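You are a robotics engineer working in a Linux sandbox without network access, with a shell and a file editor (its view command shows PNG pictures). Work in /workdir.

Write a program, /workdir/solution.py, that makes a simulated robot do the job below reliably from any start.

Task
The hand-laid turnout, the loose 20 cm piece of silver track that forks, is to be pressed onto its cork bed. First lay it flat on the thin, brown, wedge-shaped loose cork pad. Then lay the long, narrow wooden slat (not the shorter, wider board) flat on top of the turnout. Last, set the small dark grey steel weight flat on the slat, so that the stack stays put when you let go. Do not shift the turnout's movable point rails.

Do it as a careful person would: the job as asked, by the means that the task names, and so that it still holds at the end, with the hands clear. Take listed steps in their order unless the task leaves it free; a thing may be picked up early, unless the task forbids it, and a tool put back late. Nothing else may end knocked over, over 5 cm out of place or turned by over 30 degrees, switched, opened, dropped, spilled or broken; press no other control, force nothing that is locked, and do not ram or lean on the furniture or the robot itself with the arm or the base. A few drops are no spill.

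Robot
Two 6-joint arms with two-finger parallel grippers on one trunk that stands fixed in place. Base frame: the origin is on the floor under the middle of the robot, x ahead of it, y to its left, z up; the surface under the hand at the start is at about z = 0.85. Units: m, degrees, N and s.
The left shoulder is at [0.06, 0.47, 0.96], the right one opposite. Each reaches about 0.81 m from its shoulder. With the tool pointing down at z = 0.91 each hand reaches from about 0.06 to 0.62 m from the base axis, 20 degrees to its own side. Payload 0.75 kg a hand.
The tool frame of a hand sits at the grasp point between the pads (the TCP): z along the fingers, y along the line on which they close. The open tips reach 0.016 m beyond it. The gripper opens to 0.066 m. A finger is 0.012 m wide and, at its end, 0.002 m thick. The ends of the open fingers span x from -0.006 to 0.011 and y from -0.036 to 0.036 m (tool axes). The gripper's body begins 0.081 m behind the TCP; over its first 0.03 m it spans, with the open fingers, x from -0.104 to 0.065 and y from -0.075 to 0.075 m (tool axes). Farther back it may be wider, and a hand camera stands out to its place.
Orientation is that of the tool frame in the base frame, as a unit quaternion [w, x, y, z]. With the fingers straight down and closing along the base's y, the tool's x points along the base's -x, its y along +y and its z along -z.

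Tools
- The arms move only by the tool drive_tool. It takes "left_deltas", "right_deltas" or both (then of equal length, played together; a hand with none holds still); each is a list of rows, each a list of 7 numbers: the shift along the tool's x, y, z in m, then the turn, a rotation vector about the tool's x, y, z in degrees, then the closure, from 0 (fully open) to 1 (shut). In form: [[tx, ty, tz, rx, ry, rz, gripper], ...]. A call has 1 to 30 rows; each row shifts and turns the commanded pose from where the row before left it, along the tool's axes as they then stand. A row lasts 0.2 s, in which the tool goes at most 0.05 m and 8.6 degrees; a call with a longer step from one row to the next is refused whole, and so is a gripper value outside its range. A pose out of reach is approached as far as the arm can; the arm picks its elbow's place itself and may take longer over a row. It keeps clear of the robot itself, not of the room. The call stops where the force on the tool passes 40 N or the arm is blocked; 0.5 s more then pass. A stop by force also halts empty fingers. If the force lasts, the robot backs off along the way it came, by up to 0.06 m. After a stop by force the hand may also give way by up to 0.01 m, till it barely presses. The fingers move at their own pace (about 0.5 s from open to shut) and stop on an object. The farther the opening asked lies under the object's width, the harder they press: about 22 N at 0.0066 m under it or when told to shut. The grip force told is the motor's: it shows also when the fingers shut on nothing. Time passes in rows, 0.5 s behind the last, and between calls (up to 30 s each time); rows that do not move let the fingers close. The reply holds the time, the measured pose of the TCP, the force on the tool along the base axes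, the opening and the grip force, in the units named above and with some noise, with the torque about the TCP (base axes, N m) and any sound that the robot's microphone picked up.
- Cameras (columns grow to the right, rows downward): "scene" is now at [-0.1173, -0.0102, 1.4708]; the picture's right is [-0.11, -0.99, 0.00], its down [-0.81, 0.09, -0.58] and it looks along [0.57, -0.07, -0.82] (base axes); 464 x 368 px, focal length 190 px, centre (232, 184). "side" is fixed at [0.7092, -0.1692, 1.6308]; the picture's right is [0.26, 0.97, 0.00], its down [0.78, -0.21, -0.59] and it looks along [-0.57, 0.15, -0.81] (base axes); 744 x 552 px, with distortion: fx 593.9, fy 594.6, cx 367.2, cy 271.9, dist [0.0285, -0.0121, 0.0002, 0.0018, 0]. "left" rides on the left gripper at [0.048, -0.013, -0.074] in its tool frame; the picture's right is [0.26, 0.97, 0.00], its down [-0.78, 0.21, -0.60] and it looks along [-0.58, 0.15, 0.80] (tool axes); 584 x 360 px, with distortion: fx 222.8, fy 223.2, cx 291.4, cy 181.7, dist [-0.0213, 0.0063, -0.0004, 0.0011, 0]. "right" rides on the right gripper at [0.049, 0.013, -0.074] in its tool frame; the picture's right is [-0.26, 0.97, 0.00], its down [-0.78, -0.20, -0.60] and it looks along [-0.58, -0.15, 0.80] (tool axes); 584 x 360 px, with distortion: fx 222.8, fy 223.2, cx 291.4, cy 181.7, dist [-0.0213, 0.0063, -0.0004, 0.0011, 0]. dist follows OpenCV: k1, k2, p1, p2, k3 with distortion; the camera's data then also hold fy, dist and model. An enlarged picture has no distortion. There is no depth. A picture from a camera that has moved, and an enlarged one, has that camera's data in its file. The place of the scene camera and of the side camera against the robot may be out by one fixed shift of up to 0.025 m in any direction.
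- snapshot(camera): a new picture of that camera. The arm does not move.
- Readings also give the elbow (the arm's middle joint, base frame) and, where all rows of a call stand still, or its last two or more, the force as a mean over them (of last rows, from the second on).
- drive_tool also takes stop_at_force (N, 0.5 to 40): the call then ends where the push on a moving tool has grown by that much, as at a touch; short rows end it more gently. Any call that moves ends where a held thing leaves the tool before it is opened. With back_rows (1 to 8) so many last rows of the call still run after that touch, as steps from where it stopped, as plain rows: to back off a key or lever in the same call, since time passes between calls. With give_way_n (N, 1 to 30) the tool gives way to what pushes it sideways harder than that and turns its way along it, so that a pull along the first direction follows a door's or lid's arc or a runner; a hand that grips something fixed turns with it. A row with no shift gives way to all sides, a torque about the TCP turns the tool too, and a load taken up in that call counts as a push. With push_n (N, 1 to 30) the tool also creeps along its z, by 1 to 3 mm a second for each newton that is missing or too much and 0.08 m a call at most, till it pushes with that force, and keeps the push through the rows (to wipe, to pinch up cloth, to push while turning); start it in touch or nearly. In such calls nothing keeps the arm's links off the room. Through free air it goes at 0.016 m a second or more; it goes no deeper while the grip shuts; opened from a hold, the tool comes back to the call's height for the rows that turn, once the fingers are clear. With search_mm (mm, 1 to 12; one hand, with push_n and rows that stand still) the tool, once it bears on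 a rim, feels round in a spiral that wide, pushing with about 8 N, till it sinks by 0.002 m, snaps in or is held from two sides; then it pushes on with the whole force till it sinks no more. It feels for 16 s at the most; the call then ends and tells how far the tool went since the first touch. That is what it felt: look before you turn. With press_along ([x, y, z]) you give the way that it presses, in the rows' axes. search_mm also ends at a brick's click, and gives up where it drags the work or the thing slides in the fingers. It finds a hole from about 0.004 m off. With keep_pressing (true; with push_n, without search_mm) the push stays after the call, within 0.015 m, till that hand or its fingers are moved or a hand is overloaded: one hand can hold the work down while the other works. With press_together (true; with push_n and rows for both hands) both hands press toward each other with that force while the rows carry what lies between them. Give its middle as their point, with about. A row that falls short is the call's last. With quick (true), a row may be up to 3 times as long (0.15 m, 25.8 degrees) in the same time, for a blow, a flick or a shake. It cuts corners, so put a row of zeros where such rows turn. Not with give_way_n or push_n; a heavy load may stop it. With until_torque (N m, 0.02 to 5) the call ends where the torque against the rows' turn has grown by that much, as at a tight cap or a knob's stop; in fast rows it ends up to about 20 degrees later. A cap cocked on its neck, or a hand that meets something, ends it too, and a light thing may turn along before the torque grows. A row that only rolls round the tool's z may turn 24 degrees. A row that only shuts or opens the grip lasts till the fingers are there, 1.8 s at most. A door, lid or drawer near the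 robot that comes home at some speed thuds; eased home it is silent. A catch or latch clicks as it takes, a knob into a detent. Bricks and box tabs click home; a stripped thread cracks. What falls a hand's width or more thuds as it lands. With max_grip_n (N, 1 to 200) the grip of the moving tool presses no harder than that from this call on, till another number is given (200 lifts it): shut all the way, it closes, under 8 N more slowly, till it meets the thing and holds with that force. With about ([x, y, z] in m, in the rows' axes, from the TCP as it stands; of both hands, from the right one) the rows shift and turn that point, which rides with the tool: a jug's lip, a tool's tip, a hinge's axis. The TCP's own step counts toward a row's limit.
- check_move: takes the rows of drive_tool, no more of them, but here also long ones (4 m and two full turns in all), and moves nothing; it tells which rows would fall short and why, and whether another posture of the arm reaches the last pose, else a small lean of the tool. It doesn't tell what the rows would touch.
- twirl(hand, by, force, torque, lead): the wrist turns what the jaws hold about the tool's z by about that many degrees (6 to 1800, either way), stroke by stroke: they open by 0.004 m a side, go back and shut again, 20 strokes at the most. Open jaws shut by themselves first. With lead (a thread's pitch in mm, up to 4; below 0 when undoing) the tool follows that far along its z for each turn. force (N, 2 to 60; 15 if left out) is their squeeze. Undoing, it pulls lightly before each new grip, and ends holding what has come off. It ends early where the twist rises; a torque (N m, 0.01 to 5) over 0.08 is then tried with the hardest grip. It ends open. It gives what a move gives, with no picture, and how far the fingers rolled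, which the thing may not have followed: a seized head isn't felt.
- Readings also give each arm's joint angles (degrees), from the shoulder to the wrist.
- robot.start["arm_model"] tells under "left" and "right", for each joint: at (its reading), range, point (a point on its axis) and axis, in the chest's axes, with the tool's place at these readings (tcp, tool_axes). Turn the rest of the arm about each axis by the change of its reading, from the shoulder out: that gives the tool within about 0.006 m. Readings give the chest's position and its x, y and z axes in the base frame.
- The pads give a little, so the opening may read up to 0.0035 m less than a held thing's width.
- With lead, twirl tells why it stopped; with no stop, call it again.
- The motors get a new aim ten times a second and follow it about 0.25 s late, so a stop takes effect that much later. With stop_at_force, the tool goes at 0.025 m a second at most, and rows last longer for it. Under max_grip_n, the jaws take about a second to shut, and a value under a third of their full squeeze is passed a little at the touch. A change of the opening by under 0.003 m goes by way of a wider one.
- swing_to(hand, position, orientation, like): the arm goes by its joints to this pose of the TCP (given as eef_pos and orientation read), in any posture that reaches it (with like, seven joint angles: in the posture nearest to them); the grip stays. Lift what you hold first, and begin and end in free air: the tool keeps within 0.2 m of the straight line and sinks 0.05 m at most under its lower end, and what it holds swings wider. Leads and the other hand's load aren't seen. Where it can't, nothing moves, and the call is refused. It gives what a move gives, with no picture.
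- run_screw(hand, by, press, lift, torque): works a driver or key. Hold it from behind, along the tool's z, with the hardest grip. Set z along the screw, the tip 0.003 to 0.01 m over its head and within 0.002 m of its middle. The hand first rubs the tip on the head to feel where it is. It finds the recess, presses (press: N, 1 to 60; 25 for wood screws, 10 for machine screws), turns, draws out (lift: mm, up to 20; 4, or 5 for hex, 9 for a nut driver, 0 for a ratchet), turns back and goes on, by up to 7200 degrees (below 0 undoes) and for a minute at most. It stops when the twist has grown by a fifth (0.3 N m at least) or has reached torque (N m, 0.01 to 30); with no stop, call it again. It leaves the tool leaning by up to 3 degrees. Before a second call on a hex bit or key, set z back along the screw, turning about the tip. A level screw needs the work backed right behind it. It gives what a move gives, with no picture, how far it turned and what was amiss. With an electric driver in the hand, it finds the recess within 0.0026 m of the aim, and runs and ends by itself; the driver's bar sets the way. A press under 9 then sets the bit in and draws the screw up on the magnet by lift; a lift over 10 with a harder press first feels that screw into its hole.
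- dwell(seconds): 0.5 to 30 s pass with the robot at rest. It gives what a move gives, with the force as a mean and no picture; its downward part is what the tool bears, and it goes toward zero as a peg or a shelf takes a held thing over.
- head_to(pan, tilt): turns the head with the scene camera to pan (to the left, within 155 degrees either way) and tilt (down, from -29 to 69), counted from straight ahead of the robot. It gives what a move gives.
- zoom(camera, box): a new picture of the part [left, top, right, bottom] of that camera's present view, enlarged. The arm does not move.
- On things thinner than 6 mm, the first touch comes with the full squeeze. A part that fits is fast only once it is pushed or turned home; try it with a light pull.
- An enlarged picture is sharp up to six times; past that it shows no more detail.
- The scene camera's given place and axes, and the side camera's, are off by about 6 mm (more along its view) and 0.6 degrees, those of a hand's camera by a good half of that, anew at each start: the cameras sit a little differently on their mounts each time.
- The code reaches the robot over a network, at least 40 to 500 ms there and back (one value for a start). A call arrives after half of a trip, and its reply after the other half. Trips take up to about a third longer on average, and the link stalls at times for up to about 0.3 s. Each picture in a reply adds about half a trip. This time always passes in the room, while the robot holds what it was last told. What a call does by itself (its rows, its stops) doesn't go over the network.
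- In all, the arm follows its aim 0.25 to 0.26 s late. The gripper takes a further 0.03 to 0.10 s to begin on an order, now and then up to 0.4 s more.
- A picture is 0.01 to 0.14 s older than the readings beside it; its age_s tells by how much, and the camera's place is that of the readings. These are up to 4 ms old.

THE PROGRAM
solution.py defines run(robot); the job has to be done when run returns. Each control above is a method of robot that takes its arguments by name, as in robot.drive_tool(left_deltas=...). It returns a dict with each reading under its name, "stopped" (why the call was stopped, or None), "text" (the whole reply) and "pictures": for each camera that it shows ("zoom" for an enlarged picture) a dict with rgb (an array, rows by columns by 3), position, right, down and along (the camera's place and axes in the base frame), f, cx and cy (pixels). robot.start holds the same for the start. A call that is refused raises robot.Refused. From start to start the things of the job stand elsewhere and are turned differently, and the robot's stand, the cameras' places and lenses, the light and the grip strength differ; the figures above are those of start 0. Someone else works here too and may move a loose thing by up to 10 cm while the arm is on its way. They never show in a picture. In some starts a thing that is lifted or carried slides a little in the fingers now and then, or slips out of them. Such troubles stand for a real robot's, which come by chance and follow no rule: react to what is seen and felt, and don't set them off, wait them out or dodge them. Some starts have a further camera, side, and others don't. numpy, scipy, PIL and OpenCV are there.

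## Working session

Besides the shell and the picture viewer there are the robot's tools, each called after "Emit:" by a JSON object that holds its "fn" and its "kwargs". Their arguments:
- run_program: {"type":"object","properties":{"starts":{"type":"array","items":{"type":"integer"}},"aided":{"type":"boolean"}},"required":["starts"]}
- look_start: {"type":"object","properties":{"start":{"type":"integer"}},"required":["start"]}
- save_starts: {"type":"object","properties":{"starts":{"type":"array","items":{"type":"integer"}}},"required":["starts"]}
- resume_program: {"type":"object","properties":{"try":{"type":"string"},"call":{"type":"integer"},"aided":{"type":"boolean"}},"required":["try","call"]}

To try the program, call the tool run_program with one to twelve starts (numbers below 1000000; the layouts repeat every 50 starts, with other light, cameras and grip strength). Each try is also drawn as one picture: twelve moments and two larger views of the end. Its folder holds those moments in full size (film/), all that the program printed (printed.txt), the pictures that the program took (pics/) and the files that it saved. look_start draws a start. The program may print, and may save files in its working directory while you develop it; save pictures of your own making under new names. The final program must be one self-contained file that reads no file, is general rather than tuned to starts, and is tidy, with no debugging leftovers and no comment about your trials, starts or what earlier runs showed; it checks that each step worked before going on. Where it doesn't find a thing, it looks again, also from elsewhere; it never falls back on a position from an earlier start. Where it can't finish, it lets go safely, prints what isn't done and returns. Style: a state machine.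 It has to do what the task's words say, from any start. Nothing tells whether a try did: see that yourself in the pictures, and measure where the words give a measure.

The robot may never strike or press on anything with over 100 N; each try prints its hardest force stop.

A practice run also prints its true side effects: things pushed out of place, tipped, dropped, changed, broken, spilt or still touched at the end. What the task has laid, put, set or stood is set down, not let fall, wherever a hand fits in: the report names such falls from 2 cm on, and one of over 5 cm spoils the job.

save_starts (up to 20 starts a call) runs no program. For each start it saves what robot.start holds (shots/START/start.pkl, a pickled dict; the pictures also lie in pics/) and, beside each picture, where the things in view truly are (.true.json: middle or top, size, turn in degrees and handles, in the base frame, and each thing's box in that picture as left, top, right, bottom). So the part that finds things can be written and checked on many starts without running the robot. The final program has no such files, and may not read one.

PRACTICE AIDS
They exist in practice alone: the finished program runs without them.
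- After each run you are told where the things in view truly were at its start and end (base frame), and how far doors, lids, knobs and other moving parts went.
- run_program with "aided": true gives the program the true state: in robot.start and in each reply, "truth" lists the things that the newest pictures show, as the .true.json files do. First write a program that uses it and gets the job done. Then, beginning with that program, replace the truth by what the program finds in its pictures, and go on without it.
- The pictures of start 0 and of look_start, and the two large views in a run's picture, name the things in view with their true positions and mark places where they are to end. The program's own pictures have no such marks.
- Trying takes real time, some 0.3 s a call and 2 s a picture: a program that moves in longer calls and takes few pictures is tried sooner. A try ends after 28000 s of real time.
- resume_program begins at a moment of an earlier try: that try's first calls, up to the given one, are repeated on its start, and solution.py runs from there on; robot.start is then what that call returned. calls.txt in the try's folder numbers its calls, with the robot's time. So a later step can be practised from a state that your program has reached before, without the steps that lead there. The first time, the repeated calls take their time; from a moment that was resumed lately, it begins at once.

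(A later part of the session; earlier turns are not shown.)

```bash
cd /workdir; cat > survey.py <<'E'
import pickle, json, glob, numpy as np
from collections import Counter
names=Counter()
for i in range(30):
    s=pickle.load(open(f'shots/{i}/start.pkl','rb'))
    T={}
    for f in glob.glob(f'shots/{i}/pics/*.true.json'):
        for t in json.load(open(f))['things']: T[t['name']]=t
    names.update(T.keys())
    print(i, list(s['pictures']), 'L',s['left_eef_pos'],'R',s['right_eef_pos'],'chest',s['chest position'],s['head pan, tilt'], 'f',s['pictures']['scene']['f'],s['pictures']['left']['f'])
    for n in ['hand-laid turnout','point blades','cork turnout pad','wooden slat','steel gluing weight','basswood tie board']:
        t=T.get(n)
        if t: print('    ',n[:10],t['centre'],t.get('size'),t.get('yaw'),t.get('foot_top_z'),t.get('pivot',''))
print(names)
E
python3 survey.py
```

```text
0 ['scene', 'right', 'left', 'side'] L [0.3311, 0.127, 1.0584] R [0.2954, -0.1958, 1.1421] chest [-0.0, 0.0, 0.9599] [-6.5, 54.7] f 190.1 222.8
     hand-laid  [0.309, -0.06, 0.851] [0.037, 0.003, 0.202] -90.0 [0.85, 0.853] 
     point blad [0.276, -0.052, 0.852] None None None [0.31, -0.053, 0.852]
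     cork turno [0.403, -0.261, 0.851] [0.12, 0.044, 0.003] -115.0 [0.85, 0.853] 
     wooden sla [0.411, 0.111, 0.852] [0.168, 0.032, 0.004] -118.0 [0.85, 0.854] 
     steel glui [0.227, 0.066, 0.86] [0.05, 0.025, 0.02] -136.0 [0.85, 0.87] 
     basswood t [0.472, -0.38, 0.851] [0.1, 0.04, 0.003] -90.0 [0.85, 0.853] 
1 ['scene', 'right', 'left', 'side'] L [0.3543, 0.2228, 1.0218] R [0.2772, -0.0852, 1.0846] chest [0.0, -0.0, 0.9601] [-1.9, 53.4] f 210.8 222.8
     hand-laid  [0.359, -0.01, 0.851] [0.037, 0.003, 0.202] -90.0 [0.85, 0.853] 
     point blad [0.326, -0.002, 0.852] None None None [0.36, -0.003, 0.852]
     cork turno [0.454, -0.094, 0.851] [0.12, 0.044, 0.003] 156.0 [0.85, 0.853] 
     wooden sla [0.422, 0.186, 0.852] [0.168, 0.032, 0.004] -27.0 [0.85, 0.854] 
     steel glui [0.441, 0.077, 0.86] [0.05, 0.025, 0.02] 9.0 [0.85, 0.87] 
2 ['scene', 'right', 'left', 'side'] L [0.3323, 0.124, 1.0545] R [0.3642, -0.2059, 1.0219] chest [0.0002, 0.0, 0.96] [-14.5, 62.3] f 188.3 222.8
     hand-laid  [0.359, -0.06, 0.851] [0.037, 0.003, 0.202] -90.0 [0.85, 0.853] 
     point blad [0.326, -0.052, 0.852] None None None [0.36, -0.053, 0.852]
     cork turno [0.307, -0.247, 0.851] [0.12, 0.044, 0.003] -102.0 [0.85, 0.853] 
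     wooden sla [0.454, 0.108, 0.852] [0.168, 0.032, 0.004] -75.0 [0.85, 0.854] 
     steel glui [0.369, 0.104, 0.86] [0.05, 0.025, 0.02] 73.0 [0.85, 0.87] 
     basswood t [0.522, -0.38, 0.851] [0.1, 0.04, 0.003] -90.0 [0.85, 0.853] 
3 ['scene', 'right', 'left', 'side'] L [0.3211, 0.15, 1.0607] R [0.3457, -0.0757, 1.0194] chest [-0.0, -0.0, 0.96] [16.7, 59.6] f 190.7 222.8
     hand-laid  [0.309, 0.04, 0.851] [0.037, 0.003, 0.202] -90.0 [0.85, 0.853] 
     point blad [0.276, 0.048, 0.852] None None None [0.31, 0.047, 0.852]
     cork turno [0.302, -0.117, 0.851] [0.12, 0.044, 0.003] 75.0 [0.85, 0.853] 
     wooden sla [0.477, 0.077, 0.852] [0.168, 0.032, 0.004] 104.0 [0.85, 0.854] 
     steel glui [0.215, 0.106, 0.86] [0.05, 0.025, 0.02] 127.0 [0.85, 0.87] 
     basswood t [0.472, -0.28, 0.851] [0.1, 0.04, 0.003] -90.0 [0.85, 0.853] 
4 ['scene', 'right', 'left', 'side'] L [0.2788, 0.2189, 1.1378] R [0.2875, -0.0385, 1.0401] chest [-0.0001, -0.0, 0.96] [2.7, 39.8] f 188.5 222.8
     hand-laid  [0.409, 0.04, 0.851] [0.037, 0.003, 0.202] -90.0 [0.85, 0.853] 
     point blad [0.376, 0.048, 0.852] None None None [0.41, 0.047, 0.852]
     cork turno [0.336, -0.061, 0.851] [0.12, 0.044, 0.003] 45.0 [0.85, 0.853] 
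     wooden sla [0.458, 0.274, 0.852] [0.168, 0.032, 0.004] 98.0 [0.85, 0.854] 
     steel glui [0.438, 0.107, 0.86] [0.05, 0.025, 0.02] 42.0 [0.85, 0.87] 
     basswood t [0.572, -0.28, 0.851] [0.1, 0.04, 0.003] -90.0 [0.85, 0.853] 
5 ['scene', 'right', 'left', 'side'] L [0.3232, 0.1439, 1.0211] R [0.3205, -0.1507, 1.0618] chest [0.0001, -0.0001, 0.9599] [2.0, 51.9] f 213.5 222.8
     hand-laid  [0.359, -0.06, 0.851] [0.037, 0.003, 0.202] -90.0 [0.85, 0.853] 
     point blad [0.326, -0.052, 0.852] None None None [0.36, -0.053, 0.852]
     cork turno [0.366, -0.191, 0.851] [0.12, 0.044, 0.003] -11.0 [0.85, 0.853] 
     wooden sla [0.395, 0.201, 0.852] [0.168, 0.032, 0.004] 123.0 [0.85, 0.854] 
     steel glui [0.288, 0.06, 0.86] [0.05, 0.025, 0.02] 4.0 [0.85, 0.87] 
     basswood t [0.522, -0.38, 0.851] [0.1, 0.04, 0.003] -90.0 [0.85, 0.853] 
6 ['scene', 'right', 'left', 'side'] L [0.3337, 0.1184, 1.0206] R [0.3291, -0.13, 1.0206] chest [0.0001, 0.0001, 0.9601] [3.5, 59.3] f 179.9 222.8
     hand-laid  [0.359, -0.01, 0.851] [0.037, 0.003, 0.202] -90.0 [0.85, 0.853] 
     point blad [0.326, -0.002, 0.852] None None None [0.36, -0.003, 0.852]
     cork turno [0.359, -0.203, 0.851] [0.12, 0.044, 0.003] 94.0 [0.85, 0.853] 
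     wooden sla [0.447, 0.192, 0.852] [0.168, 0.032, 0.004] -7.0 [0.85, 0.854] 
     steel glui [0.327, 0.084, 0.86] [0.05, 0.025, 0.02] -121.0 [0.85, 0.87] 
     basswood t [0.522, -0.33, 0.851] [0.1, 0.04, 0.003] -90.0 [0.85, 0.853] 
7 ['scene', 'right', 'left', 'side'] L [0.2684, 0.1095, 1.0634] R [0.2662, -0.1146, 1.0901] chest [0.0, -0.0001, 0.9601] [-6.9, 40.1] f 187.9 222.8
     hand-laid  [0.359, -0.01, 0.851] [0.037, 0.003, 0.202] -90.0 [0.85, 0.853] 
     point blad [0.326, -0.002, 0.852] None None None [0.36, -0.003, 0.852]
     cork turno [0.315, -0.157, 0.851] [0.12, 0.044, 0.003] -140.0 [0.85, 0.853] 
     wooden sla [0.398, 0.222, 0.852] [0.168, 0.032, 0.004] 5.0 [0.85, 0.854] 
     steel glui [0.493, 0.05, 0.86] [0.05, 0.025, 0.02] -14.0 [0.85, 0.87] 
     basswood t [0.522, -0.33, 0.851] [0.1, 0.04, 0.003] -90.0 [0.85, 0.853] 
8 ['scene', 'right', 'left', 'side'] L [0.3726, 0.1906, 1.0211] R [0.2816, -0.0697, 1.061] chest [0.0001, 0.0001, 0.9601] [-5.4, 61.8] f 176.4 222.8
     hand-laid  [0.359, 0.04, 0.851] [0.037, 0.003, 0.202] -90.0 [0.85, 0.853] 
     point blad [0.326, 0.048, 0.852] None None None [0.36, 0.047, 0.852]
     cork turno [0.406, -0.148, 0.851] [0.12, 0.044, 0.003] -92.0 [0.85, 0.853] 
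     wooden sla [0.414, 0.251, 0.852] [0.168, 0.032, 0.004] 0.0 [0.85, 0.854] 
     steel glui [0.336, 0.131, 0.86] [0.05, 0.025, 0.02] 21.0 [0.85, 0.87] 
     basswood t [0.522, -0.28, 0.851] [0.1, 0.04, 0.003] -90.0 [0.85, 0.853] 
9 ['scene', 'right', 'left', 'side'] L [0.311, 0.17, 1.0964] R [0.2769, -0.087, 1.0879] chest [0.0001, -0.0, 0.96] [2.2, 52.3] f 235.4 222.8
     hand-laid  [0.359, -0.06, 0.851] [0.037, 0.003, 0.202] -90.0 [0.85, 0.853] 
     point blad [0.326, -0.052, 0.852] None None None [0.36, -0.053, 0.852]
     cork turno [0.437, -0.16, 0.851] [0.12, 0.044, 0.003] 76.0 [0.85, 0.853] 
     wooden sla [0.427, 0.237, 0.852] [0.168, 0.032, 0.004] -102.0 [0.85, 0.854] 
     steel glui [0.3, 0.151, 0.86] [0.05, 0.025, 0.02] 91.0 [0.85, 0.87] 
     basswood t [0.522, -0.38, 0.851] [0.1, 0.04, 0.003] -90.0 [0.85, 0.853] 
10 ['scene', 'right', 'left', 'side'] L [0.3481, 0.3156, 1.0773] R [0.2814, -0.0703, 1.0607] chest [-0.0002, 0.0, 0.96] [25.6, 43.6] f 186.2 222.8
     hand-laid  [0.359, 0.04, 0.851] [0.037, 0.003, 0.202] -90.0 [0.85, 0.853] 
     point blad [0.326, 0.048, 0.852] None None None [0.36, 0.047, 0.852]
     cork turno [0.455, -0.035, 0.851] [0.12, 0.044, 0.003] -16.0 [0.85, 0.853] 
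     wooden sla [0.435, 0.172, 0.852] [0.168, 0.032, 0.004] 4.0 [0.85, 0.854] 
     steel glui [0.36, 0.259, 0.86] [0.05, 0.025, 0.02] 65.0 [0.85, 0.87] 
     basswood t [0.522, -0.28, 0.851] [0.1, 0.04, 0.003] -90.0 [0.85, 0.853] 
11 ['scene', 'right', 'left', 'side'] L [0.3352, 0.2505, 1.0814] R [0.2837, -0.0609, 1.0809] chest [0.0, 0.0001, 0.9599] [16.9, 53.1] f 200.7 222.8
     hand-laid  [0.309, -0.01, 0.851] [0.037, 0.003, 0.202] -90.0 [0.85, 0.853] 
     point blad [0.276, -0.002, 0.852] None None None [0.31, -0.003, 0.852]
     cork turno [0.295, -0.114, 0.851] [0.12, 0.044, 0.003] 2.0 [0.85, 0.853] 
     wooden sla [0.417, 0.205, 0.852] [0.168, 0.032, 0.004] 168.0 [0.85, 0.854] 
     steel glui [0.265, 0.197, 0.86] [0.05, 0.025, 0.02] -25.0 [0.85, 0.87] 
     basswood t [0.472, -0.33, 0.851] [0.1, 0.04, 0.003] -90.0 [0.85, 0.853] 
12 ['scene', 'right', 'left', 'side'] L [0.2797, 0.0759, 1.0564] R [0.2986, -0.1908, 1.1054] chest [-0.0001, 0.0003, 0.96] [0.5, 50.8] f 200.9 222.8
     hand-laid  [0.309, -0.06, 0.851] [0.037, 0.003, 0.202] -90.0 [0.85, 0.853] 
     point blad [0.276, -0.052, 0.852] None None None [0.31, -0.053, 0.852]
     cork turno [0.248, -0.216, 0.851] [0.12, 0.044, 0.003] 82.0 [0.85, 0.853] 
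     wooden sla [0.398, 0.151, 0.852] [0.168, 0.032, 0.004] -171.0 [0.85, 0.854] 
     steel glui [0.357, 0.083, 0.86] [0.05, 0.025, 0.02] -30.0 [0.85, 0.87] 
     basswood t [0.472, -0.38, 0.851] [0.1, 0.04, 0.003] -90.0 [0.85, 0.853] 
13 ['scene', 'right', 'left', 'side'] L [0.331, 0.1265, 1.02] R [0.2801, -0.0766, 1.0694] chest [0.0001, -0.0, 0.96] [13.7, 44.4] f 218.8 222.8
     hand-laid  [0.359, -0.01, 0.851] [0.037, 0.003, 0.202] -90.0 [0.85, 0.853] 
     point blad [0.326, -0.002, 0.852] None None None [0.36, -0.003, 0.852]
     cork turno [0.371, -0.11, 0.851] [0.12, 0.044, 0.003] 36.0 [0.85, 0.853] 
     wooden sla [0.504, 0.13, 0.852] [0.168, 0.032, 0.004] 124.0 [0.85, 0.854] 
     steel glui [0.369, 0.118, 0.86] [0.05, 0.025, 0.02] 108.0 [0.85, 0.87] 
     basswood t [0.522, -0.33, 0.851] [0.1, 0.04, 0.003] -90.0 [0.85, 0.853] 
14 ['scene', 'right', 'left', 'side'] L [0.3553, 0.2213, 1.0559] R [0.3223, -0.146, 1.0493] chest [-0.0, -0.0001, 0.9599] [-13.0, 46.5] f 191.9 222.8
     hand-laid  [0.309, -0.01, 0.851] [0.037, 0.003, 0.202] -90.0 [0.85, 0.853] 
     point blad [0.276, -0.002, 0.852] None None None [0.31, -0.003, 0.852]
     cork turno [0.346, -0.197, 0.851] [0.12, 0.044, 0.003] 81.0 [0.85, 0.853] 
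     wooden sla [0.399, 0.184, 0.852] [0.168, 0.032, 0.004] 26.0 [0.85, 0.854] 
     steel glui [0.24, 0.153, 0.86] [0.05, 0.025, 0.02] 171.0 [0.85, 0.87] 
     basswood t [0.472, -0.33, 0.851] [0.1, 0.04, 0.003] -90.0 [0.85, 0.853] 
15 ['scene', 'right', 'left', 'side'] L [0.3395, 0.1008, 1.0203] R [0.3068, -0.177, 1.1192] chest [0.0001, -0.0, 0.96] [6.1, 46.4] f 175.1 222.8
     hand-laid  [0.359, -0.06, 0.851] [0.037, 0.003, 0.202] -90.0 [0.85, 0.853] 
     point blad [0.326, -0.052, 0.852] None None None [0.36, -0.053, 0.852]
     cork turno [0.288, -0.166, 0.851] [0.12, 0.044, 0.003] -90.0 [0.85, 0.853] 
     wooden sla [0.432, 0.059, 0.852] [0.168, 0.032, 0.004] 65.0 [0.85, 0.854] 
     steel glui [0.303, 0.076, 0.86] [0.05, 0.025, 0.02] 153.0 [0.85, 0.87] 
     basswood t [0.522, -0.38, 0.851] [0.1, 0.04, 0.003] -90.0 [0.85, 0.853] 
16 ['scene', 'right', 'left', 'side'] L [0.3118, 0.1684, 1.0534] R [0.2812, -0.0704, 1.0899] chest [0.0, -0.0, 0.9601] [8.4, 52.7] f 185.8 222.8
     hand-laid  [0.409, 0.04, 0.851] [0.037, 0.003, 0.202] -90.0 [0.85, 0.853] 
     point blad [0.376, 0.048, 0.852] None None None [0.41, 0.047, 0.852]
     cork turno [0.366, -0.172, 0.851] [0.12, 0.044, 0.003] 40.0 [0.85, 0.853] 
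     wooden sla [0.462, 0.261, 0.852] [0.168, 0.032, 0.004] -163.0 [0.85, 0.854] 
     steel glui [0.486, 0.162, 0.86] [0.05, 0.025, 0.02] -79.0 [0.85, 0.87] 
     basswood t [0.572, -0.28, 0.851] [0.1, 0.04, 0.003] -90.0 [0.85, 0.853] 
17 ['scene', 'right', 'left', 'side'] L [0.3397, 0.101, 1.0206] R [0.3648, -0.205, 1.0213] chest [0.0001, 0.0001, 0.9599] [11.3, 48.3] f 186.9 222.8
     hand-laid  [0.359, -0.06, 0.851] [0.037, 0.003, 0.202] -90.0 [0.85, 0.853] 
     point blad [0.326, -0.052, 0.852] None None None [0.36, -0.053, 0.852]
     cork turno [0.466, -0.208, 0.851] [0.12, 0.044, 0.003] -73.0 [0.85, 0.853] 
     wooden sla [0.401, 0.143, 0.852] [0.168, 0.032, 0.004] -116.0 [0.85, 0.854] 
     steel glui [0.391, -0.013, 0.86] [0.05, 0.025, 0.02] -5.0 [0.85, 0.87] 
     basswood t [0.522, -0.38, 0.851] [0.1, 0.04, 0.003] -90.0 [0.85, 0.853] 
18 ['scene', 'right', 'left', 'side'] L [0.3235, 0.1454, 1.0211] R [0.272, -0.1012, 1.0703] chest [0.0001, 0.0, 0.9598] [3.2, 43.0] f 181.5 222.8
     hand-laid  [0.359, -0.06, 0.851] [0.037, 0.003, 0.202] -90.0 [0.85, 0.853] 
     point blad [0.326, -0.052, 0.852] None None None [0.36, -0.053, 0.852]
     cork turno [0.433, -0.214, 0.851] [0.12, 0.044, 0.003] 35.0 [0.85, 0.853] 
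     wooden sla [0.445, 0.177, 0.852] [0.168, 0.032, 0.004] 91.0 [0.85, 0.854] 
     steel glui [0.343, 0.097, 0.86] [0.05, 0.025, 0.02] 141.0 [0.85, 0.87] 
     basswood t [0.522, -0.38, 0.851] [0.1, 0.04, 0.003] -90.0 [0.85, 0.853] 
19 ['scene', 'right', 'left', 'side'] L [0.3326, 0.1217, 1.0199] R [0.3179, -0.1574, 1.0912] chest [0.0, 0.0, 0.96] [-16.5, 57.3] f 186.0 222.8
     hand-laid  [0.309, -0.06, 0.851] [0.037, 0.003, 0.202] -90.0 [0.85, 0.853] 
     point blad [0.276, -0.052, 0.852] None None None [0.31, -0.053, 0.852]
     cork turno [0.404, -0.184, 0.851] [0.12, 0.044, 0.003] -81.0 [0.85, 0.853] 
     wooden sla [0.411, 0.137, 0.852] [0.168, 0.032, 0.004] 180.0 [0.85, 0.854] 
     steel glui [0.419, 0.041, 0.86] [0.05, 0.025, 0.02] 174.0 [0.85, 0.87] 
     basswood t [0.472, -0.38, 0.851] [0.1, 0.04, 0.003] -90.0 [0.85, 0.853] 
20 ['scene', 'right', 'left', 'side'] L [0.2738, 0.0962, 1.093] R [0.3281, -0.1324, 1.0208] chest [-0.0002, -0.0001, 0.9599] [7.9, 42.7] f 179.6 222.8
     hand-laid  [0.359, -0.01, 0.851] [0.037, 0.003, 0.202] -90.0 [0.85, 0.853] 
     point blad [0.326, -0.002, 0.852] None None None [0.36, -0.003, 0.852]
     cork turno [0.436, -0.187, 0.851] [0.12, 0.044, 0.003] -50.0 [0.85, 0.853] 
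     wooden sla [0.499, 0.039, 0.852] [0.168, 0.032, 0.004] 96.0 [0.85, 0.854] 
     steel glui [0.42, 0.088, 0.86] [0.05, 0.025, 0.02] -108.0 [0.85, 0.87] 
     basswood t [0.522, -0.33, 0.851] [0.1, 0.04, 0.003] -90.0 [0.85, 0.853] 
21 ['scene', 'right', 'left', 'side'] L [0.2868, 0.209, 1.1377] R [0.3459, -0.075, 1.0199] chest [0.0001, 0.0, 0.96] [12.0, 53.0] f 239.4 222.8
     hand-laid  [0.359, 0.04, 0.851] [0.037, 0.003, 0.202] -90.0 [0.85, 0.853] 
     point blad [0.326, 0.048, 0.852] None None None [0.36, 0.047, 0.852]
     cork turno [0.314, -0.045, 0.851] [0.12, 0.044, 0.003] -148.0 [0.85, 0.853] 
     wooden sla [0.489, 0.163, 0.852] [0.168, 0.032, 0.004] -149.0 [0.85, 0.854] 
     steel glui [0.282, 0.136, 0.86] [0.05, 0.025, 0.02] -75.0 [0.85, 0.87] 
     basswood t [0.522, -0.28, 0.851] [0.1, 0.04, 0.003] -90.0 [0.85, 0.853] 
22 ['scene', 'right', 'left', 'side'] L [0.3449, 0.2364, 1.0509] R [0.2812, -0.0712, 1.0882] chest [-0.0, -0.0001, 0.96] [10.6, 66.1] f 175.3 222.8
     hand-laid  [0.309, 0.04, 0.851] [0.037, 0.003, 0.202] -90.0 [0.85, 0.853] 
     point blad [0.276, 0.048, 0.852] None None None [0.31, 0.047, 0.852]
     cork turno [0.27, -0.063, 0.851] [0.12, 0.044, 0.003] -134.0 [0.85, 0.853] 
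     wooden sla [0.352, 0.28, 0.852] [0.168, 0.032, 0.004] 81.0 [0.85, 0.854] 
     steel glui [0.386, 0.107, 0.86] [0.05, 0.025, 0.02] -16.0 [0.85, 0.87] 
     basswood t [0.472, -0.28, 0.851] [0.1, 0.04, 0.003] -90.0 [0.85, 0.853] 
23 ['scene', 'right', 'left', 'side'] L [0.324, 0.1431, 1.0204] R [0.3176, -0.1562, 1.0624] chest [-0.0001, 0.0, 0.9598] [8.3, 54.4] f 208.8 222.8
     hand-laid  [0.359, -0.01, 0.851] [0.037, 0.003, 0.202] -90.0 [0.85, 0.853] 
     point blad [0.326, -0.002, 0.852] None None None [0.36, -0.003, 0.852]
     cork turno [0.429, -0.158, 0.851] [0.12, 0.044, 0.003] -157.0 [0.85, 0.853] 
     wooden sla [0.519, 0.098, 0.852] [0.168, 0.032, 0.004] -98.0 [0.85, 0.854] 
     steel glui [0.37, 0.111, 0.86] [0.05, 0.025, 0.02] 91.0 [0.85, 0.87] 
     basswood t [0.522, -0.33, 0.851] [0.1, 0.04, 0.003] -90.0 [0.85, 0.853] 
24 ['scene', 'right', 'left', 'side'] L [0.3187, 0.1557, 1.0666] R [0.3391, -0.1019, 1.0442] chest [-0.0002, 0.0, 0.9601] [6.2, 42.1] f 176.7 222.8
     hand-laid  [0.409, -0.01, 0.851] [0.037, 0.003, 0.202] -90.0 [0.85, 0.853] 
     point blad [0.376, -0.002, 0.852] None None None [0.41, -0.003, 0.852]
     cork turno [0.454, -0.171, 0.851] [0.12, 0.044, 0.003] -161.0 [0.85, 0.853] 
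     wooden sla [0.562, 0.112, 0.852] [0.168, 0.032, 0.004] 108.0 [0.85, 0.854] 
     steel glui [0.468, 0.203, 0.86] [0.05, 0.025, 0.02] 68.0 [0.85, 0.87] 
     basswood t [0.572, -0.33, 0.851] [0.1, 0.04, 0.003] -90.0 [0.85, 0.853] 
25 ['scene', 'right', 'left', 'side'] L [0.2694, 0.107, 1.0686] R [0.3417, -0.2414, 1.0995] chest [0.0, 0.0002, 0.96] [0.3, 59.7] f 194.3 222.8
     hand-laid  [0.359, -0.06, 0.851] [0.037, 0.003, 0.202] -90.0 [0.85, 0.853] 
     point blad [0.326, -0.052, 0.852] None None None [0.36, -0.053, 0.852]
     cork turno [0.444, -0.234, 0.851] [0.12, 0.044, 0.003] 135.0 [0.85, 0.853] 
     wooden sla [0.375, 0.107, 0.852] [0.168, 0.032, 0.004] 1.0 [0.85, 0.854] 
     steel glui [0.347, -0.001, 0.86] [0.05, 0.025, 0.02] -73.0 [0.85, 0.87] 
     basswood t [0.522, -0.38, 0.851] [0.1, 0.04, 0.003] -90.0 [0.85, 0.853] 
26 ['scene', 'right', 'left', 'side'] L [0.2755, 0.0921, 1.0765] R [0.3028, -0.1835, 1.1159] chest [0.0, 0.0, 0.9599] [-18.3, 49.4] f 198.7 222.8
     hand-laid  [0.409, -0.06, 0.851] [0.037, 0.003, 0.202] -90.0 [0.85, 0.853] 
     point blad [0.376, -0.052, 0.852] None None None [0.41, -0.053, 0.852]
     cork turno [0.414, -0.167, 0.851] [0.12, 0.044, 0.003] -21.0 [0.85, 0.853] 
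     wooden sla [0.497, 0.058, 0.852] [0.168, 0.032, 0.004] -71.0 [0.85, 0.854] 
     steel glui [0.362, 0.106, 0.86] [0.05, 0.025, 0.02] 58.0 [0.85, 0.87] 
     basswood t [0.572, -0.38, 0.851] [0.1, 0.04, 0.003] -90.0 [0.85, 0.853] 
27 ['scene', 'right', 'left', 'side'] L [0.325, 0.1414, 1.0516] R [0.261, -0.1272, 1.0877] chest [0.0003, -0.0, 0.96] [-21.4, 42.7] f 187.3 222.8
     hand-laid  [0.409, -0.06, 0.851] [0.037, 0.003, 0.202] -90.0 [0.85, 0.853] 
     point blad [0.376, -0.052, 0.852] None None None [0.41, -0.053, 0.852]
     cork turno [0.323, -0.267, 0.851] [0.12, 0.044, 0.003] 81.0 [0.85, 0.853] 
     wooden sla [0.462, 0.09, 0.852] [0.168, 0.032, 0.004] 140.0 [0.85, 0.854] 
     steel glui [0.313, 0.125, 0.86] [0.05, 0.025, 0.02] 97.0 [0.85, 0.87] 
28 ['scene', 'right', 'left', 'side'] L [0.3298, 0.1298, 1.0453] R [0.261, -0.1264, 1.0916] chest [-0.0, -0.0, 0.9599] [-8.3, 55.5] f 228.0 222.8
     hand-laid  [0.359, -0.01, 0.851] [0.037, 0.003, 0.202] -90.0 [0.85, 0.853] 
     point blad [0.326, -0.002, 0.852] None None None [0.36, -0.003, 0.852]
     cork turno [0.413, -0.151, 0.851] [0.12, 0.044, 0.003] 157.0 [0.85, 0.853] 
     wooden sla [0.51, 0.086, 0.852] [0.168, 0.032, 0.004] -81.0 [0.85, 0.854] 
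     steel glui [0.294, 0.045, 0.86] [0.05, 0.025, 0.02] 25.0 [0.85, 0.87] 
     basswood t [0.522, -0.33, 0.851] [0.1, 0.04, 0.003] -90.0 [0.85, 0.853] 
29 ['scene', 'right', 'left', 'side'] L [0.2821, 0.0697, 1.0831] R [0.3813, -0.2393, 1.0564] chest [0.0001, 0.0, 0.96] [-14.3, 63.0] f 213.9 222.8
     hand-laid  [0.309, -0.06, 0.851] [0.037, 0.003, 0.202] -90.0 [0.85, 0.853] 
     point blad [0.276, -0.052, 0.852] None None None [0.31, -0.053, 0.852]
     cork turno [0.241, -0.129, 0.851] [0.12, 0.044, 0.003] -14.0 [0.85, 0.853] 
     wooden sla [0.442, 0.059, 0.852] [0.168, 0.032, 0.004] 57.0 [0.85, 0.854] 
     steel glui [0.333, 0.057, 0.86] [0.05, 0.025, 0.02] -40.0 [0.85, 0.87] 
     basswood t [0.472, -0.38, 0.851] [0.1, 0.04, 0.003] -90.0 [0.85, 0.853] 
Counter({'hand-laid turnout': 30, 'cork turnout pad': 30, 'wooden slat': 30, 'steel gluing weight': 30, 'point blades': 30, 'sanding block': 30, 'glue spreader': 29, 'scrap of sandpaper': 28, 'needle file': 28, 'basswood tie board': 28, 'throw bar': 25, 'track cleaning block': 24, 'spool of solder': 16, 'nippers handle': 16, 'tie stub': 14, 'dried glue flake': 13, 'art brush': 12, 'yellow foam shim': 9, 'black plastic chip': 6, 'offcut of ties': 5, 'white styrene chip': 5, 'pencil': 4, 'tie stain jar lid': 3, 'tie stain jar': 1})
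```

```bash
cd /workdir; mkdir -p v; python3 -c "
import pickle,cv2,numpy as np
for cam,n,cols in (('side',6,3),):
    ims=[]
    for i in range(6):
        s=pickle.load(open(f'shots/{i}/start.pkl','rb'))
        ims.append(s['pictures'][cam]['rgb'])
    g=np.vstack([np.hstack(ims[k:k+2]) for k in range(0,6,2)])
    cv2.imwrite(f'v/{cam}.png',g[...,::-1])
"
```

```text
(no output)
```

View /workdir/v/side.png

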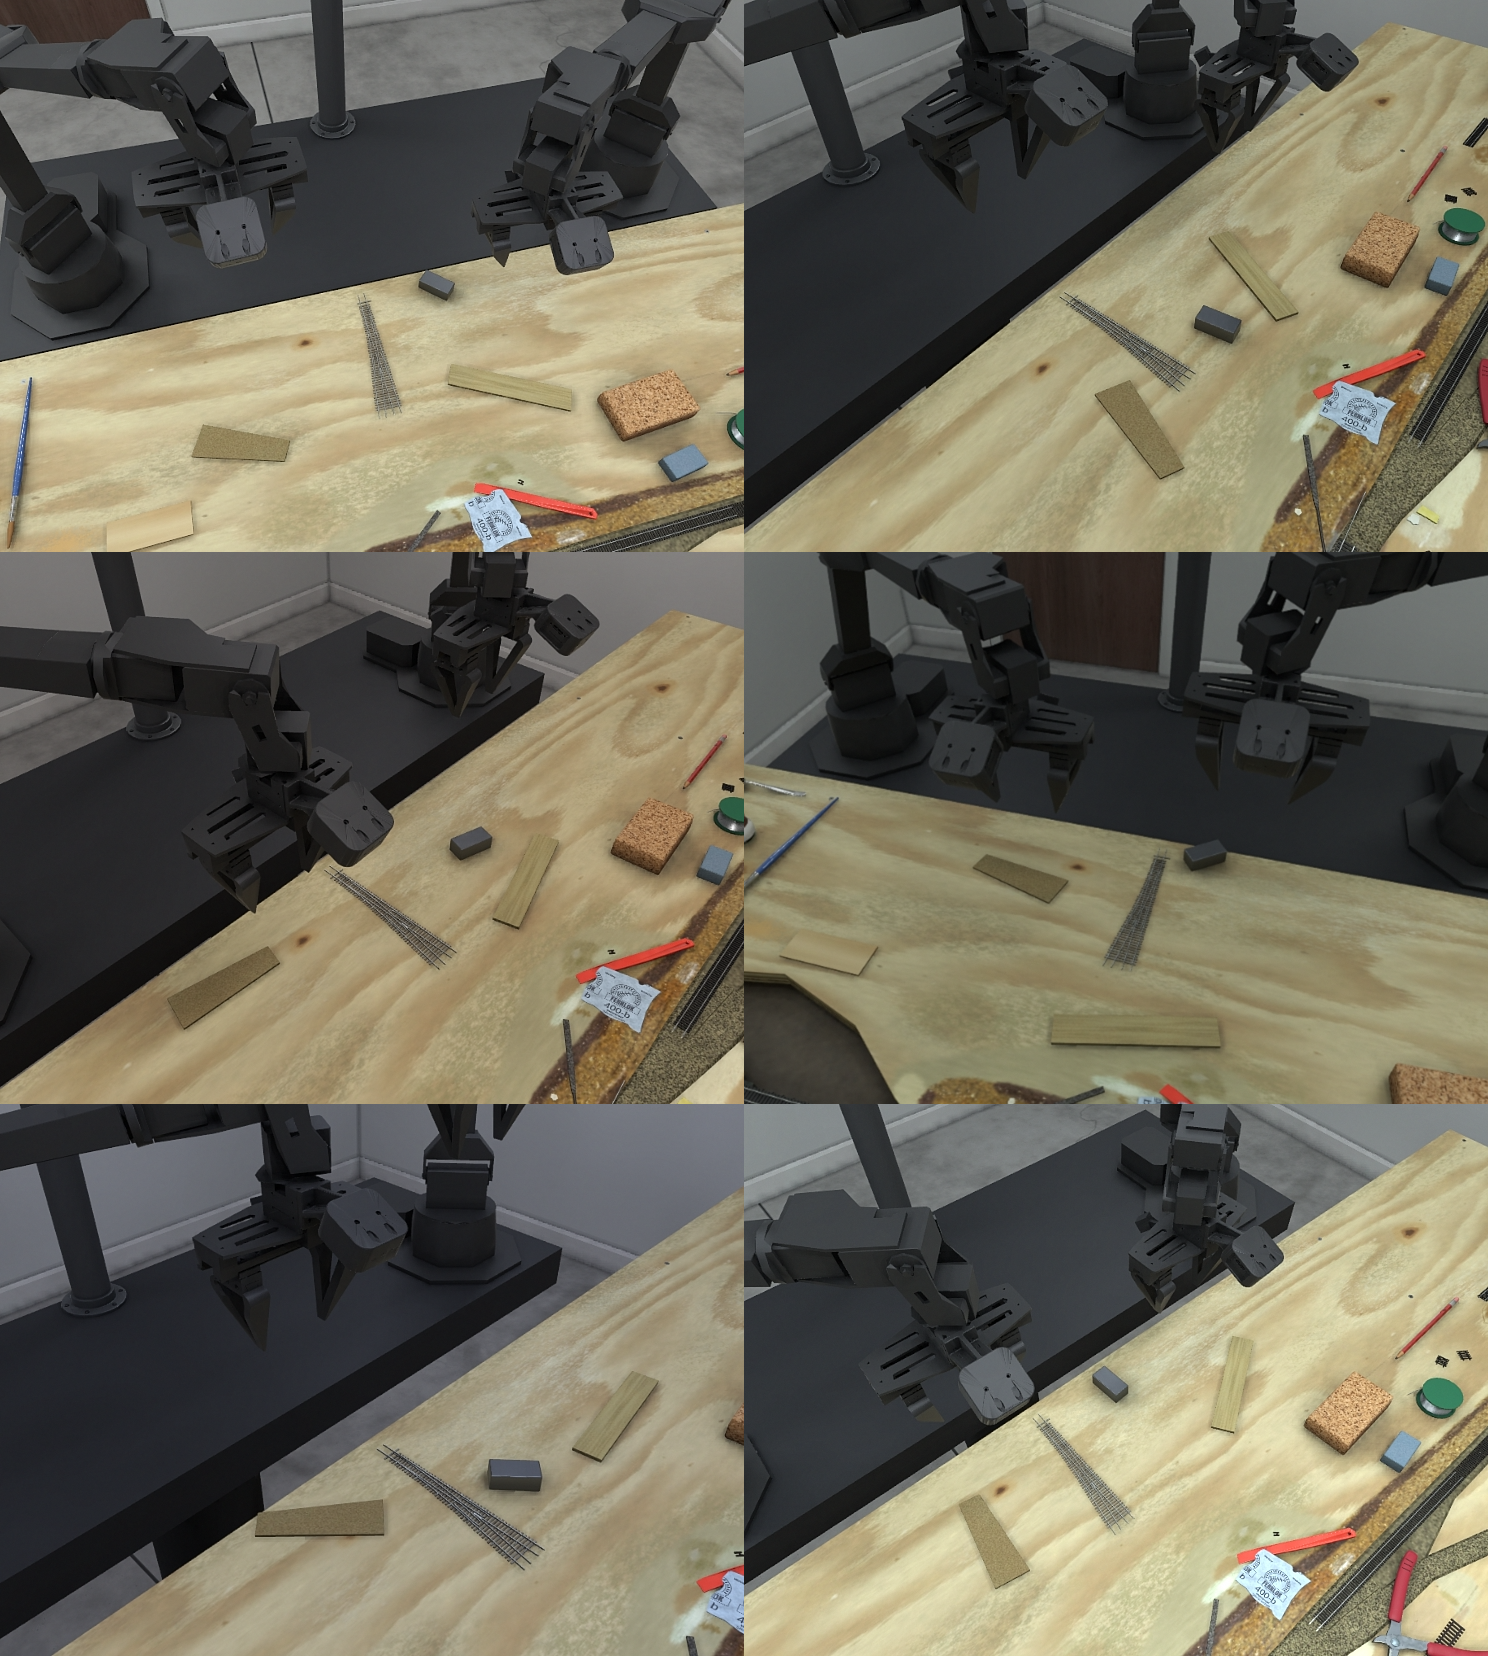

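```bash
cd /workdir; python3 -c "
import pickle,cv2,numpy as np
ims=[];im2=[]
for i in range(8):
    s=pickle.load(open(f'shots/{i}/start.pkl','rb'))
    if i<4: ims+= [s['pictures']['left']['rgb'],s['pictures']['right']['rgb']]
    im2.append(s['pictures']['scene']['rgb'])
g=np.vstack([np.hstack(ims[k:k+2]) for k in range(0,8,2)])
cv2.imwrite(f'v/hand.png',g[...,::-1])
g=np.vstack([np.hstack(im2[k:k+3]) for k in range(0,6,3)])
cv2.imwrite(f'v/scene.png',g[...,::-1])
"
```

```text
(no output)
```

View /workdir/v/hand.png

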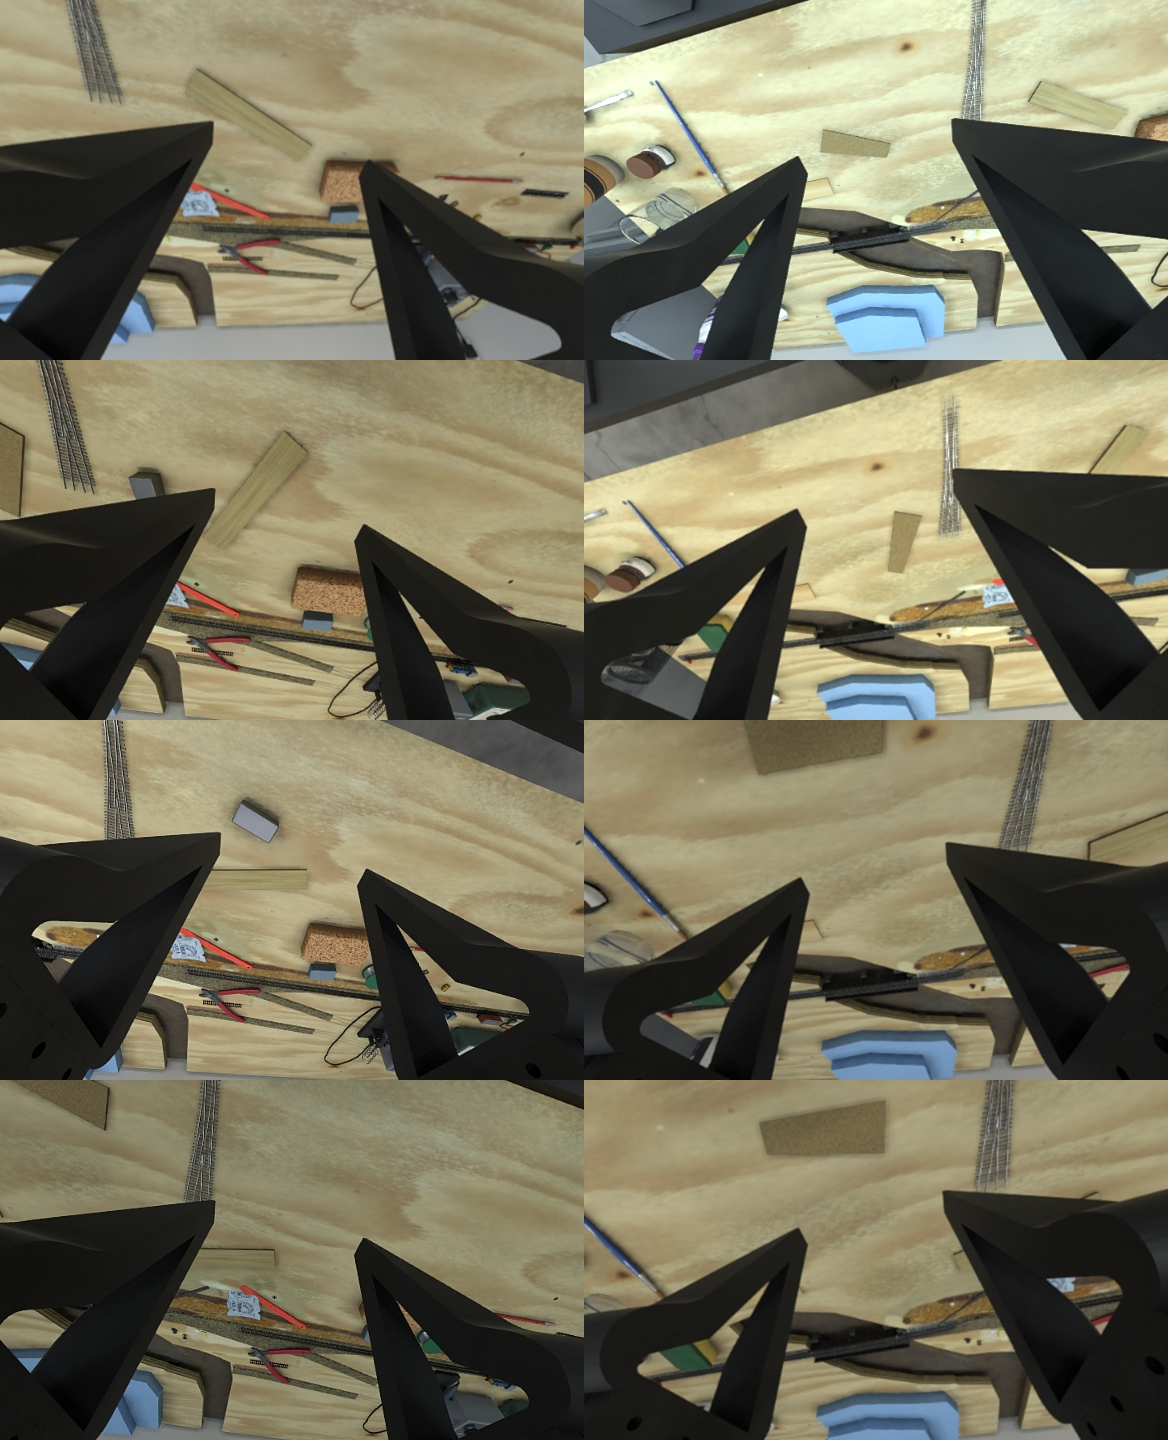

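View /workdir/v/scene.png

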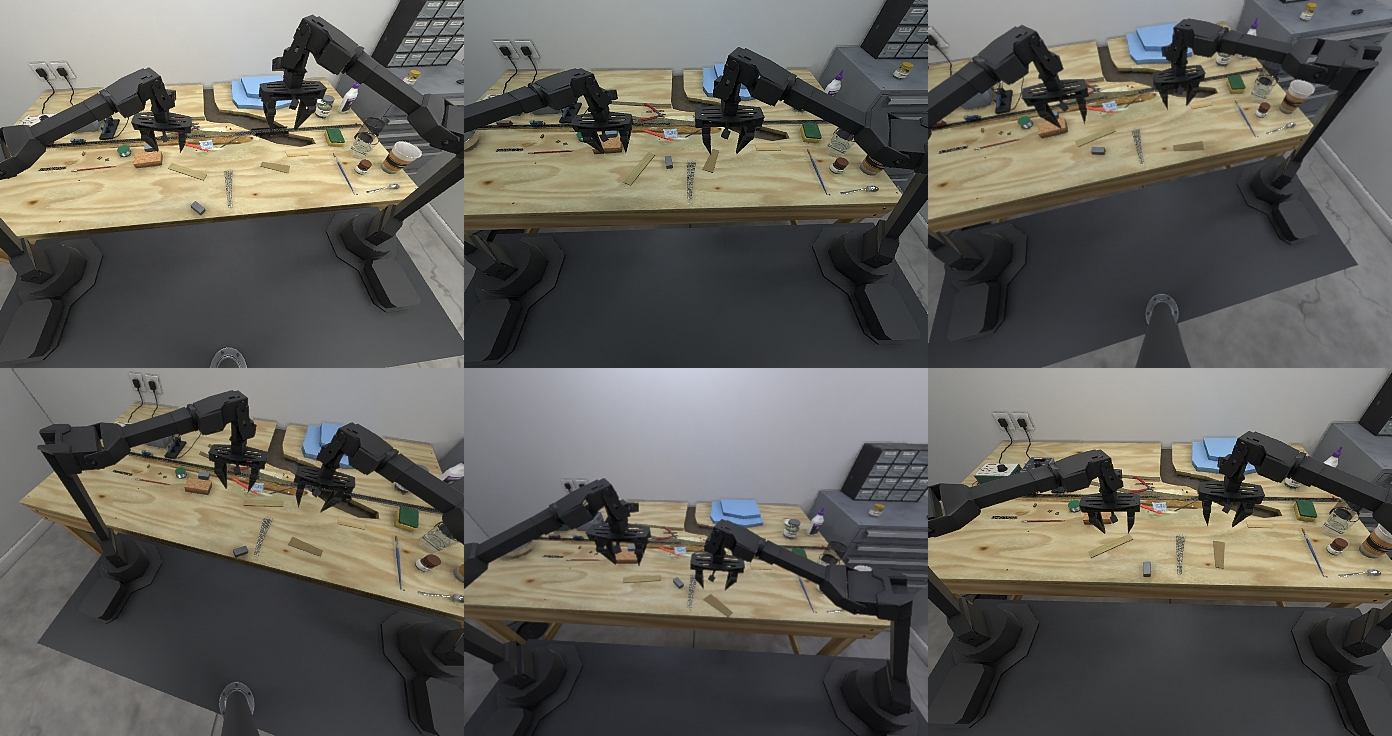

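```bash
cd /workdir; cat > base0.py <<'E'
import pickle, time
import numpy as np
from scipy.spatial.transform import Rotation as Rot

def quat_R(q): return Rot.from_quat([q[1],q[2],q[3],q[0]]).as_matrix()
def down(yaw):
    return Rot.from_euler('z',yaw,degrees=True).as_matrix()@np.diag([-1.,1,-1])
class Rec:
    def __init__(s,robot): s.r=robot; s.log=[('start',{},robot.start)]; s.last=robot.start
    def call(s,name,**k):
        o=getattr(s.r,name)(**k); s.log.append((name,k,o))
        if 'left_eef_pos' in o: s.last=o
        return o
    def save(s): pickle.dump(s.log,open('log.pkl','wb'))
class Arm:
    def __init__(s,rec,side):
        s.rec=rec; s.side=side; s.p,s.R=s.read(); s.g=0.
    def read(s):
        o=s.rec.last
        return np.array(o[s.side+'_eef_pos']),quat_R(o[s.side+'_orientation'])
    def rows(s,p,R,g=None,step=0.03,turn=7.,hold=0):
        if g is not None: s.g=g
        rv=Rot.from_matrix(s.R.T@R).as_rotvec(degrees=True)
        n=max(1,int(np.ceil(max(np.linalg.norm(p-s.p)/step,np.linalg.norm(rv)/turn))))
        rows=[]; Rk=s.R; d=(p-s.p)/n
        for i in range(n):
            rows.append([float(x) for x in (*(Rk.T@d),*(rv/n),s.g)]); Rk=Rk@Rot.from_rotvec(rv/n,degrees=True).as_matrix()
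        s.p,s.R=np.array(p,float),R
        return rows+[[0,0,0,0,0,0,s.g]]*hold
    def go(s,p,R=None,g=None,step=0.03,hold=0,**k):
        R=s.R if R is None else R
        rows=s.rows(np.array(p,float),R,g,step,hold=hold)
        for i in range(0,len(rows),30):
            o=s.rec.call('drive_tool',**{s.side+'_deltas':rows[i:i+30]},**k)
        s.show(o); return o
    def show(s,o):
        p,R=s.read()
        print(s.side,'t',o['t'],'cmd',np.round(s.p,4),'err mm',np.round((p-s.p)*1e3,1),'rot',np.round(Rot.from_matrix(R@s.R.T).as_rotvec(degrees=True),2),'F',o[s.side+'_ft_force'],'T',o[s.side+'_torque'],'w',o[s.side+'_gripper_width'],'stop',o['stopped'],list(o['pictures']))
E
cat base0.py > solution.py; cat >> solution.py <<'E'
def run(robot):
    import os
    print(os.getcwd(), [a for a in dir(robot) if not a.startswith('_')])
    rec=Rec(robot); L=Arm(rec,'left'); R=Arm(rec,'right')
    try:
        o=L.go([0.3,0.42,1.12],down(0)); print(o['text']); print(list(o))
        o=R.go([0.3,-0.42,1.12],down(0))
        o=rec.call('head_to',pan=0,tilt=52); print(o['text'],list(o['pictures']))
        o=rec.call('snapshot',camera='scene'); print(o['text'],list(o))
        o=rec.call('zoom',camera='scene',box=[150,130,310,240]); print(o['text']); print({k:(v.shape if k=='rgb' else v) for k,v in o['pictures']['zoom'].items()})
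        o=rec.call('zoom',camera='scene',box=[210,160,290,225]); print({k:(v.shape if k=='rgb' else v) for k,v in o['pictures']['zoom'].items()})
        for z in (1.05,0.98,0.93,0.90):
            R.go([0.33,-0.06,z],down(0),hold=2)
            o=rec.call('snapshot',camera='right')
        o=rec.call('zoom',camera='right',box=[180,0,400,200]); print({k:(v.shape if k=='rgb' else v) for k,v in o['pictures']['zoom'].items()})
        for i in range(3): R.go(R.p,hold=1)
        o=R.go([0.33,-0.06,0.85],step=0.004,stop_at_force=4); print(o['text'])
        o=R.go(R.p,hold=2); print(o['text'])
        o=rec.call('zoom',camera='right',box=[180,0,400,200])
        o=rec.call('zoom',camera='side',box=[320,280,440,430])
        R.p,R.R=R.read()
        R.go(R.p+[0,0,0.05])
        o=rec.call('check_move',right_deltas=[[-0.2,0.2,0,0,0,0,0]]); print(o)
    finally:
        rec.save()
E
```

```text
(no output)
```

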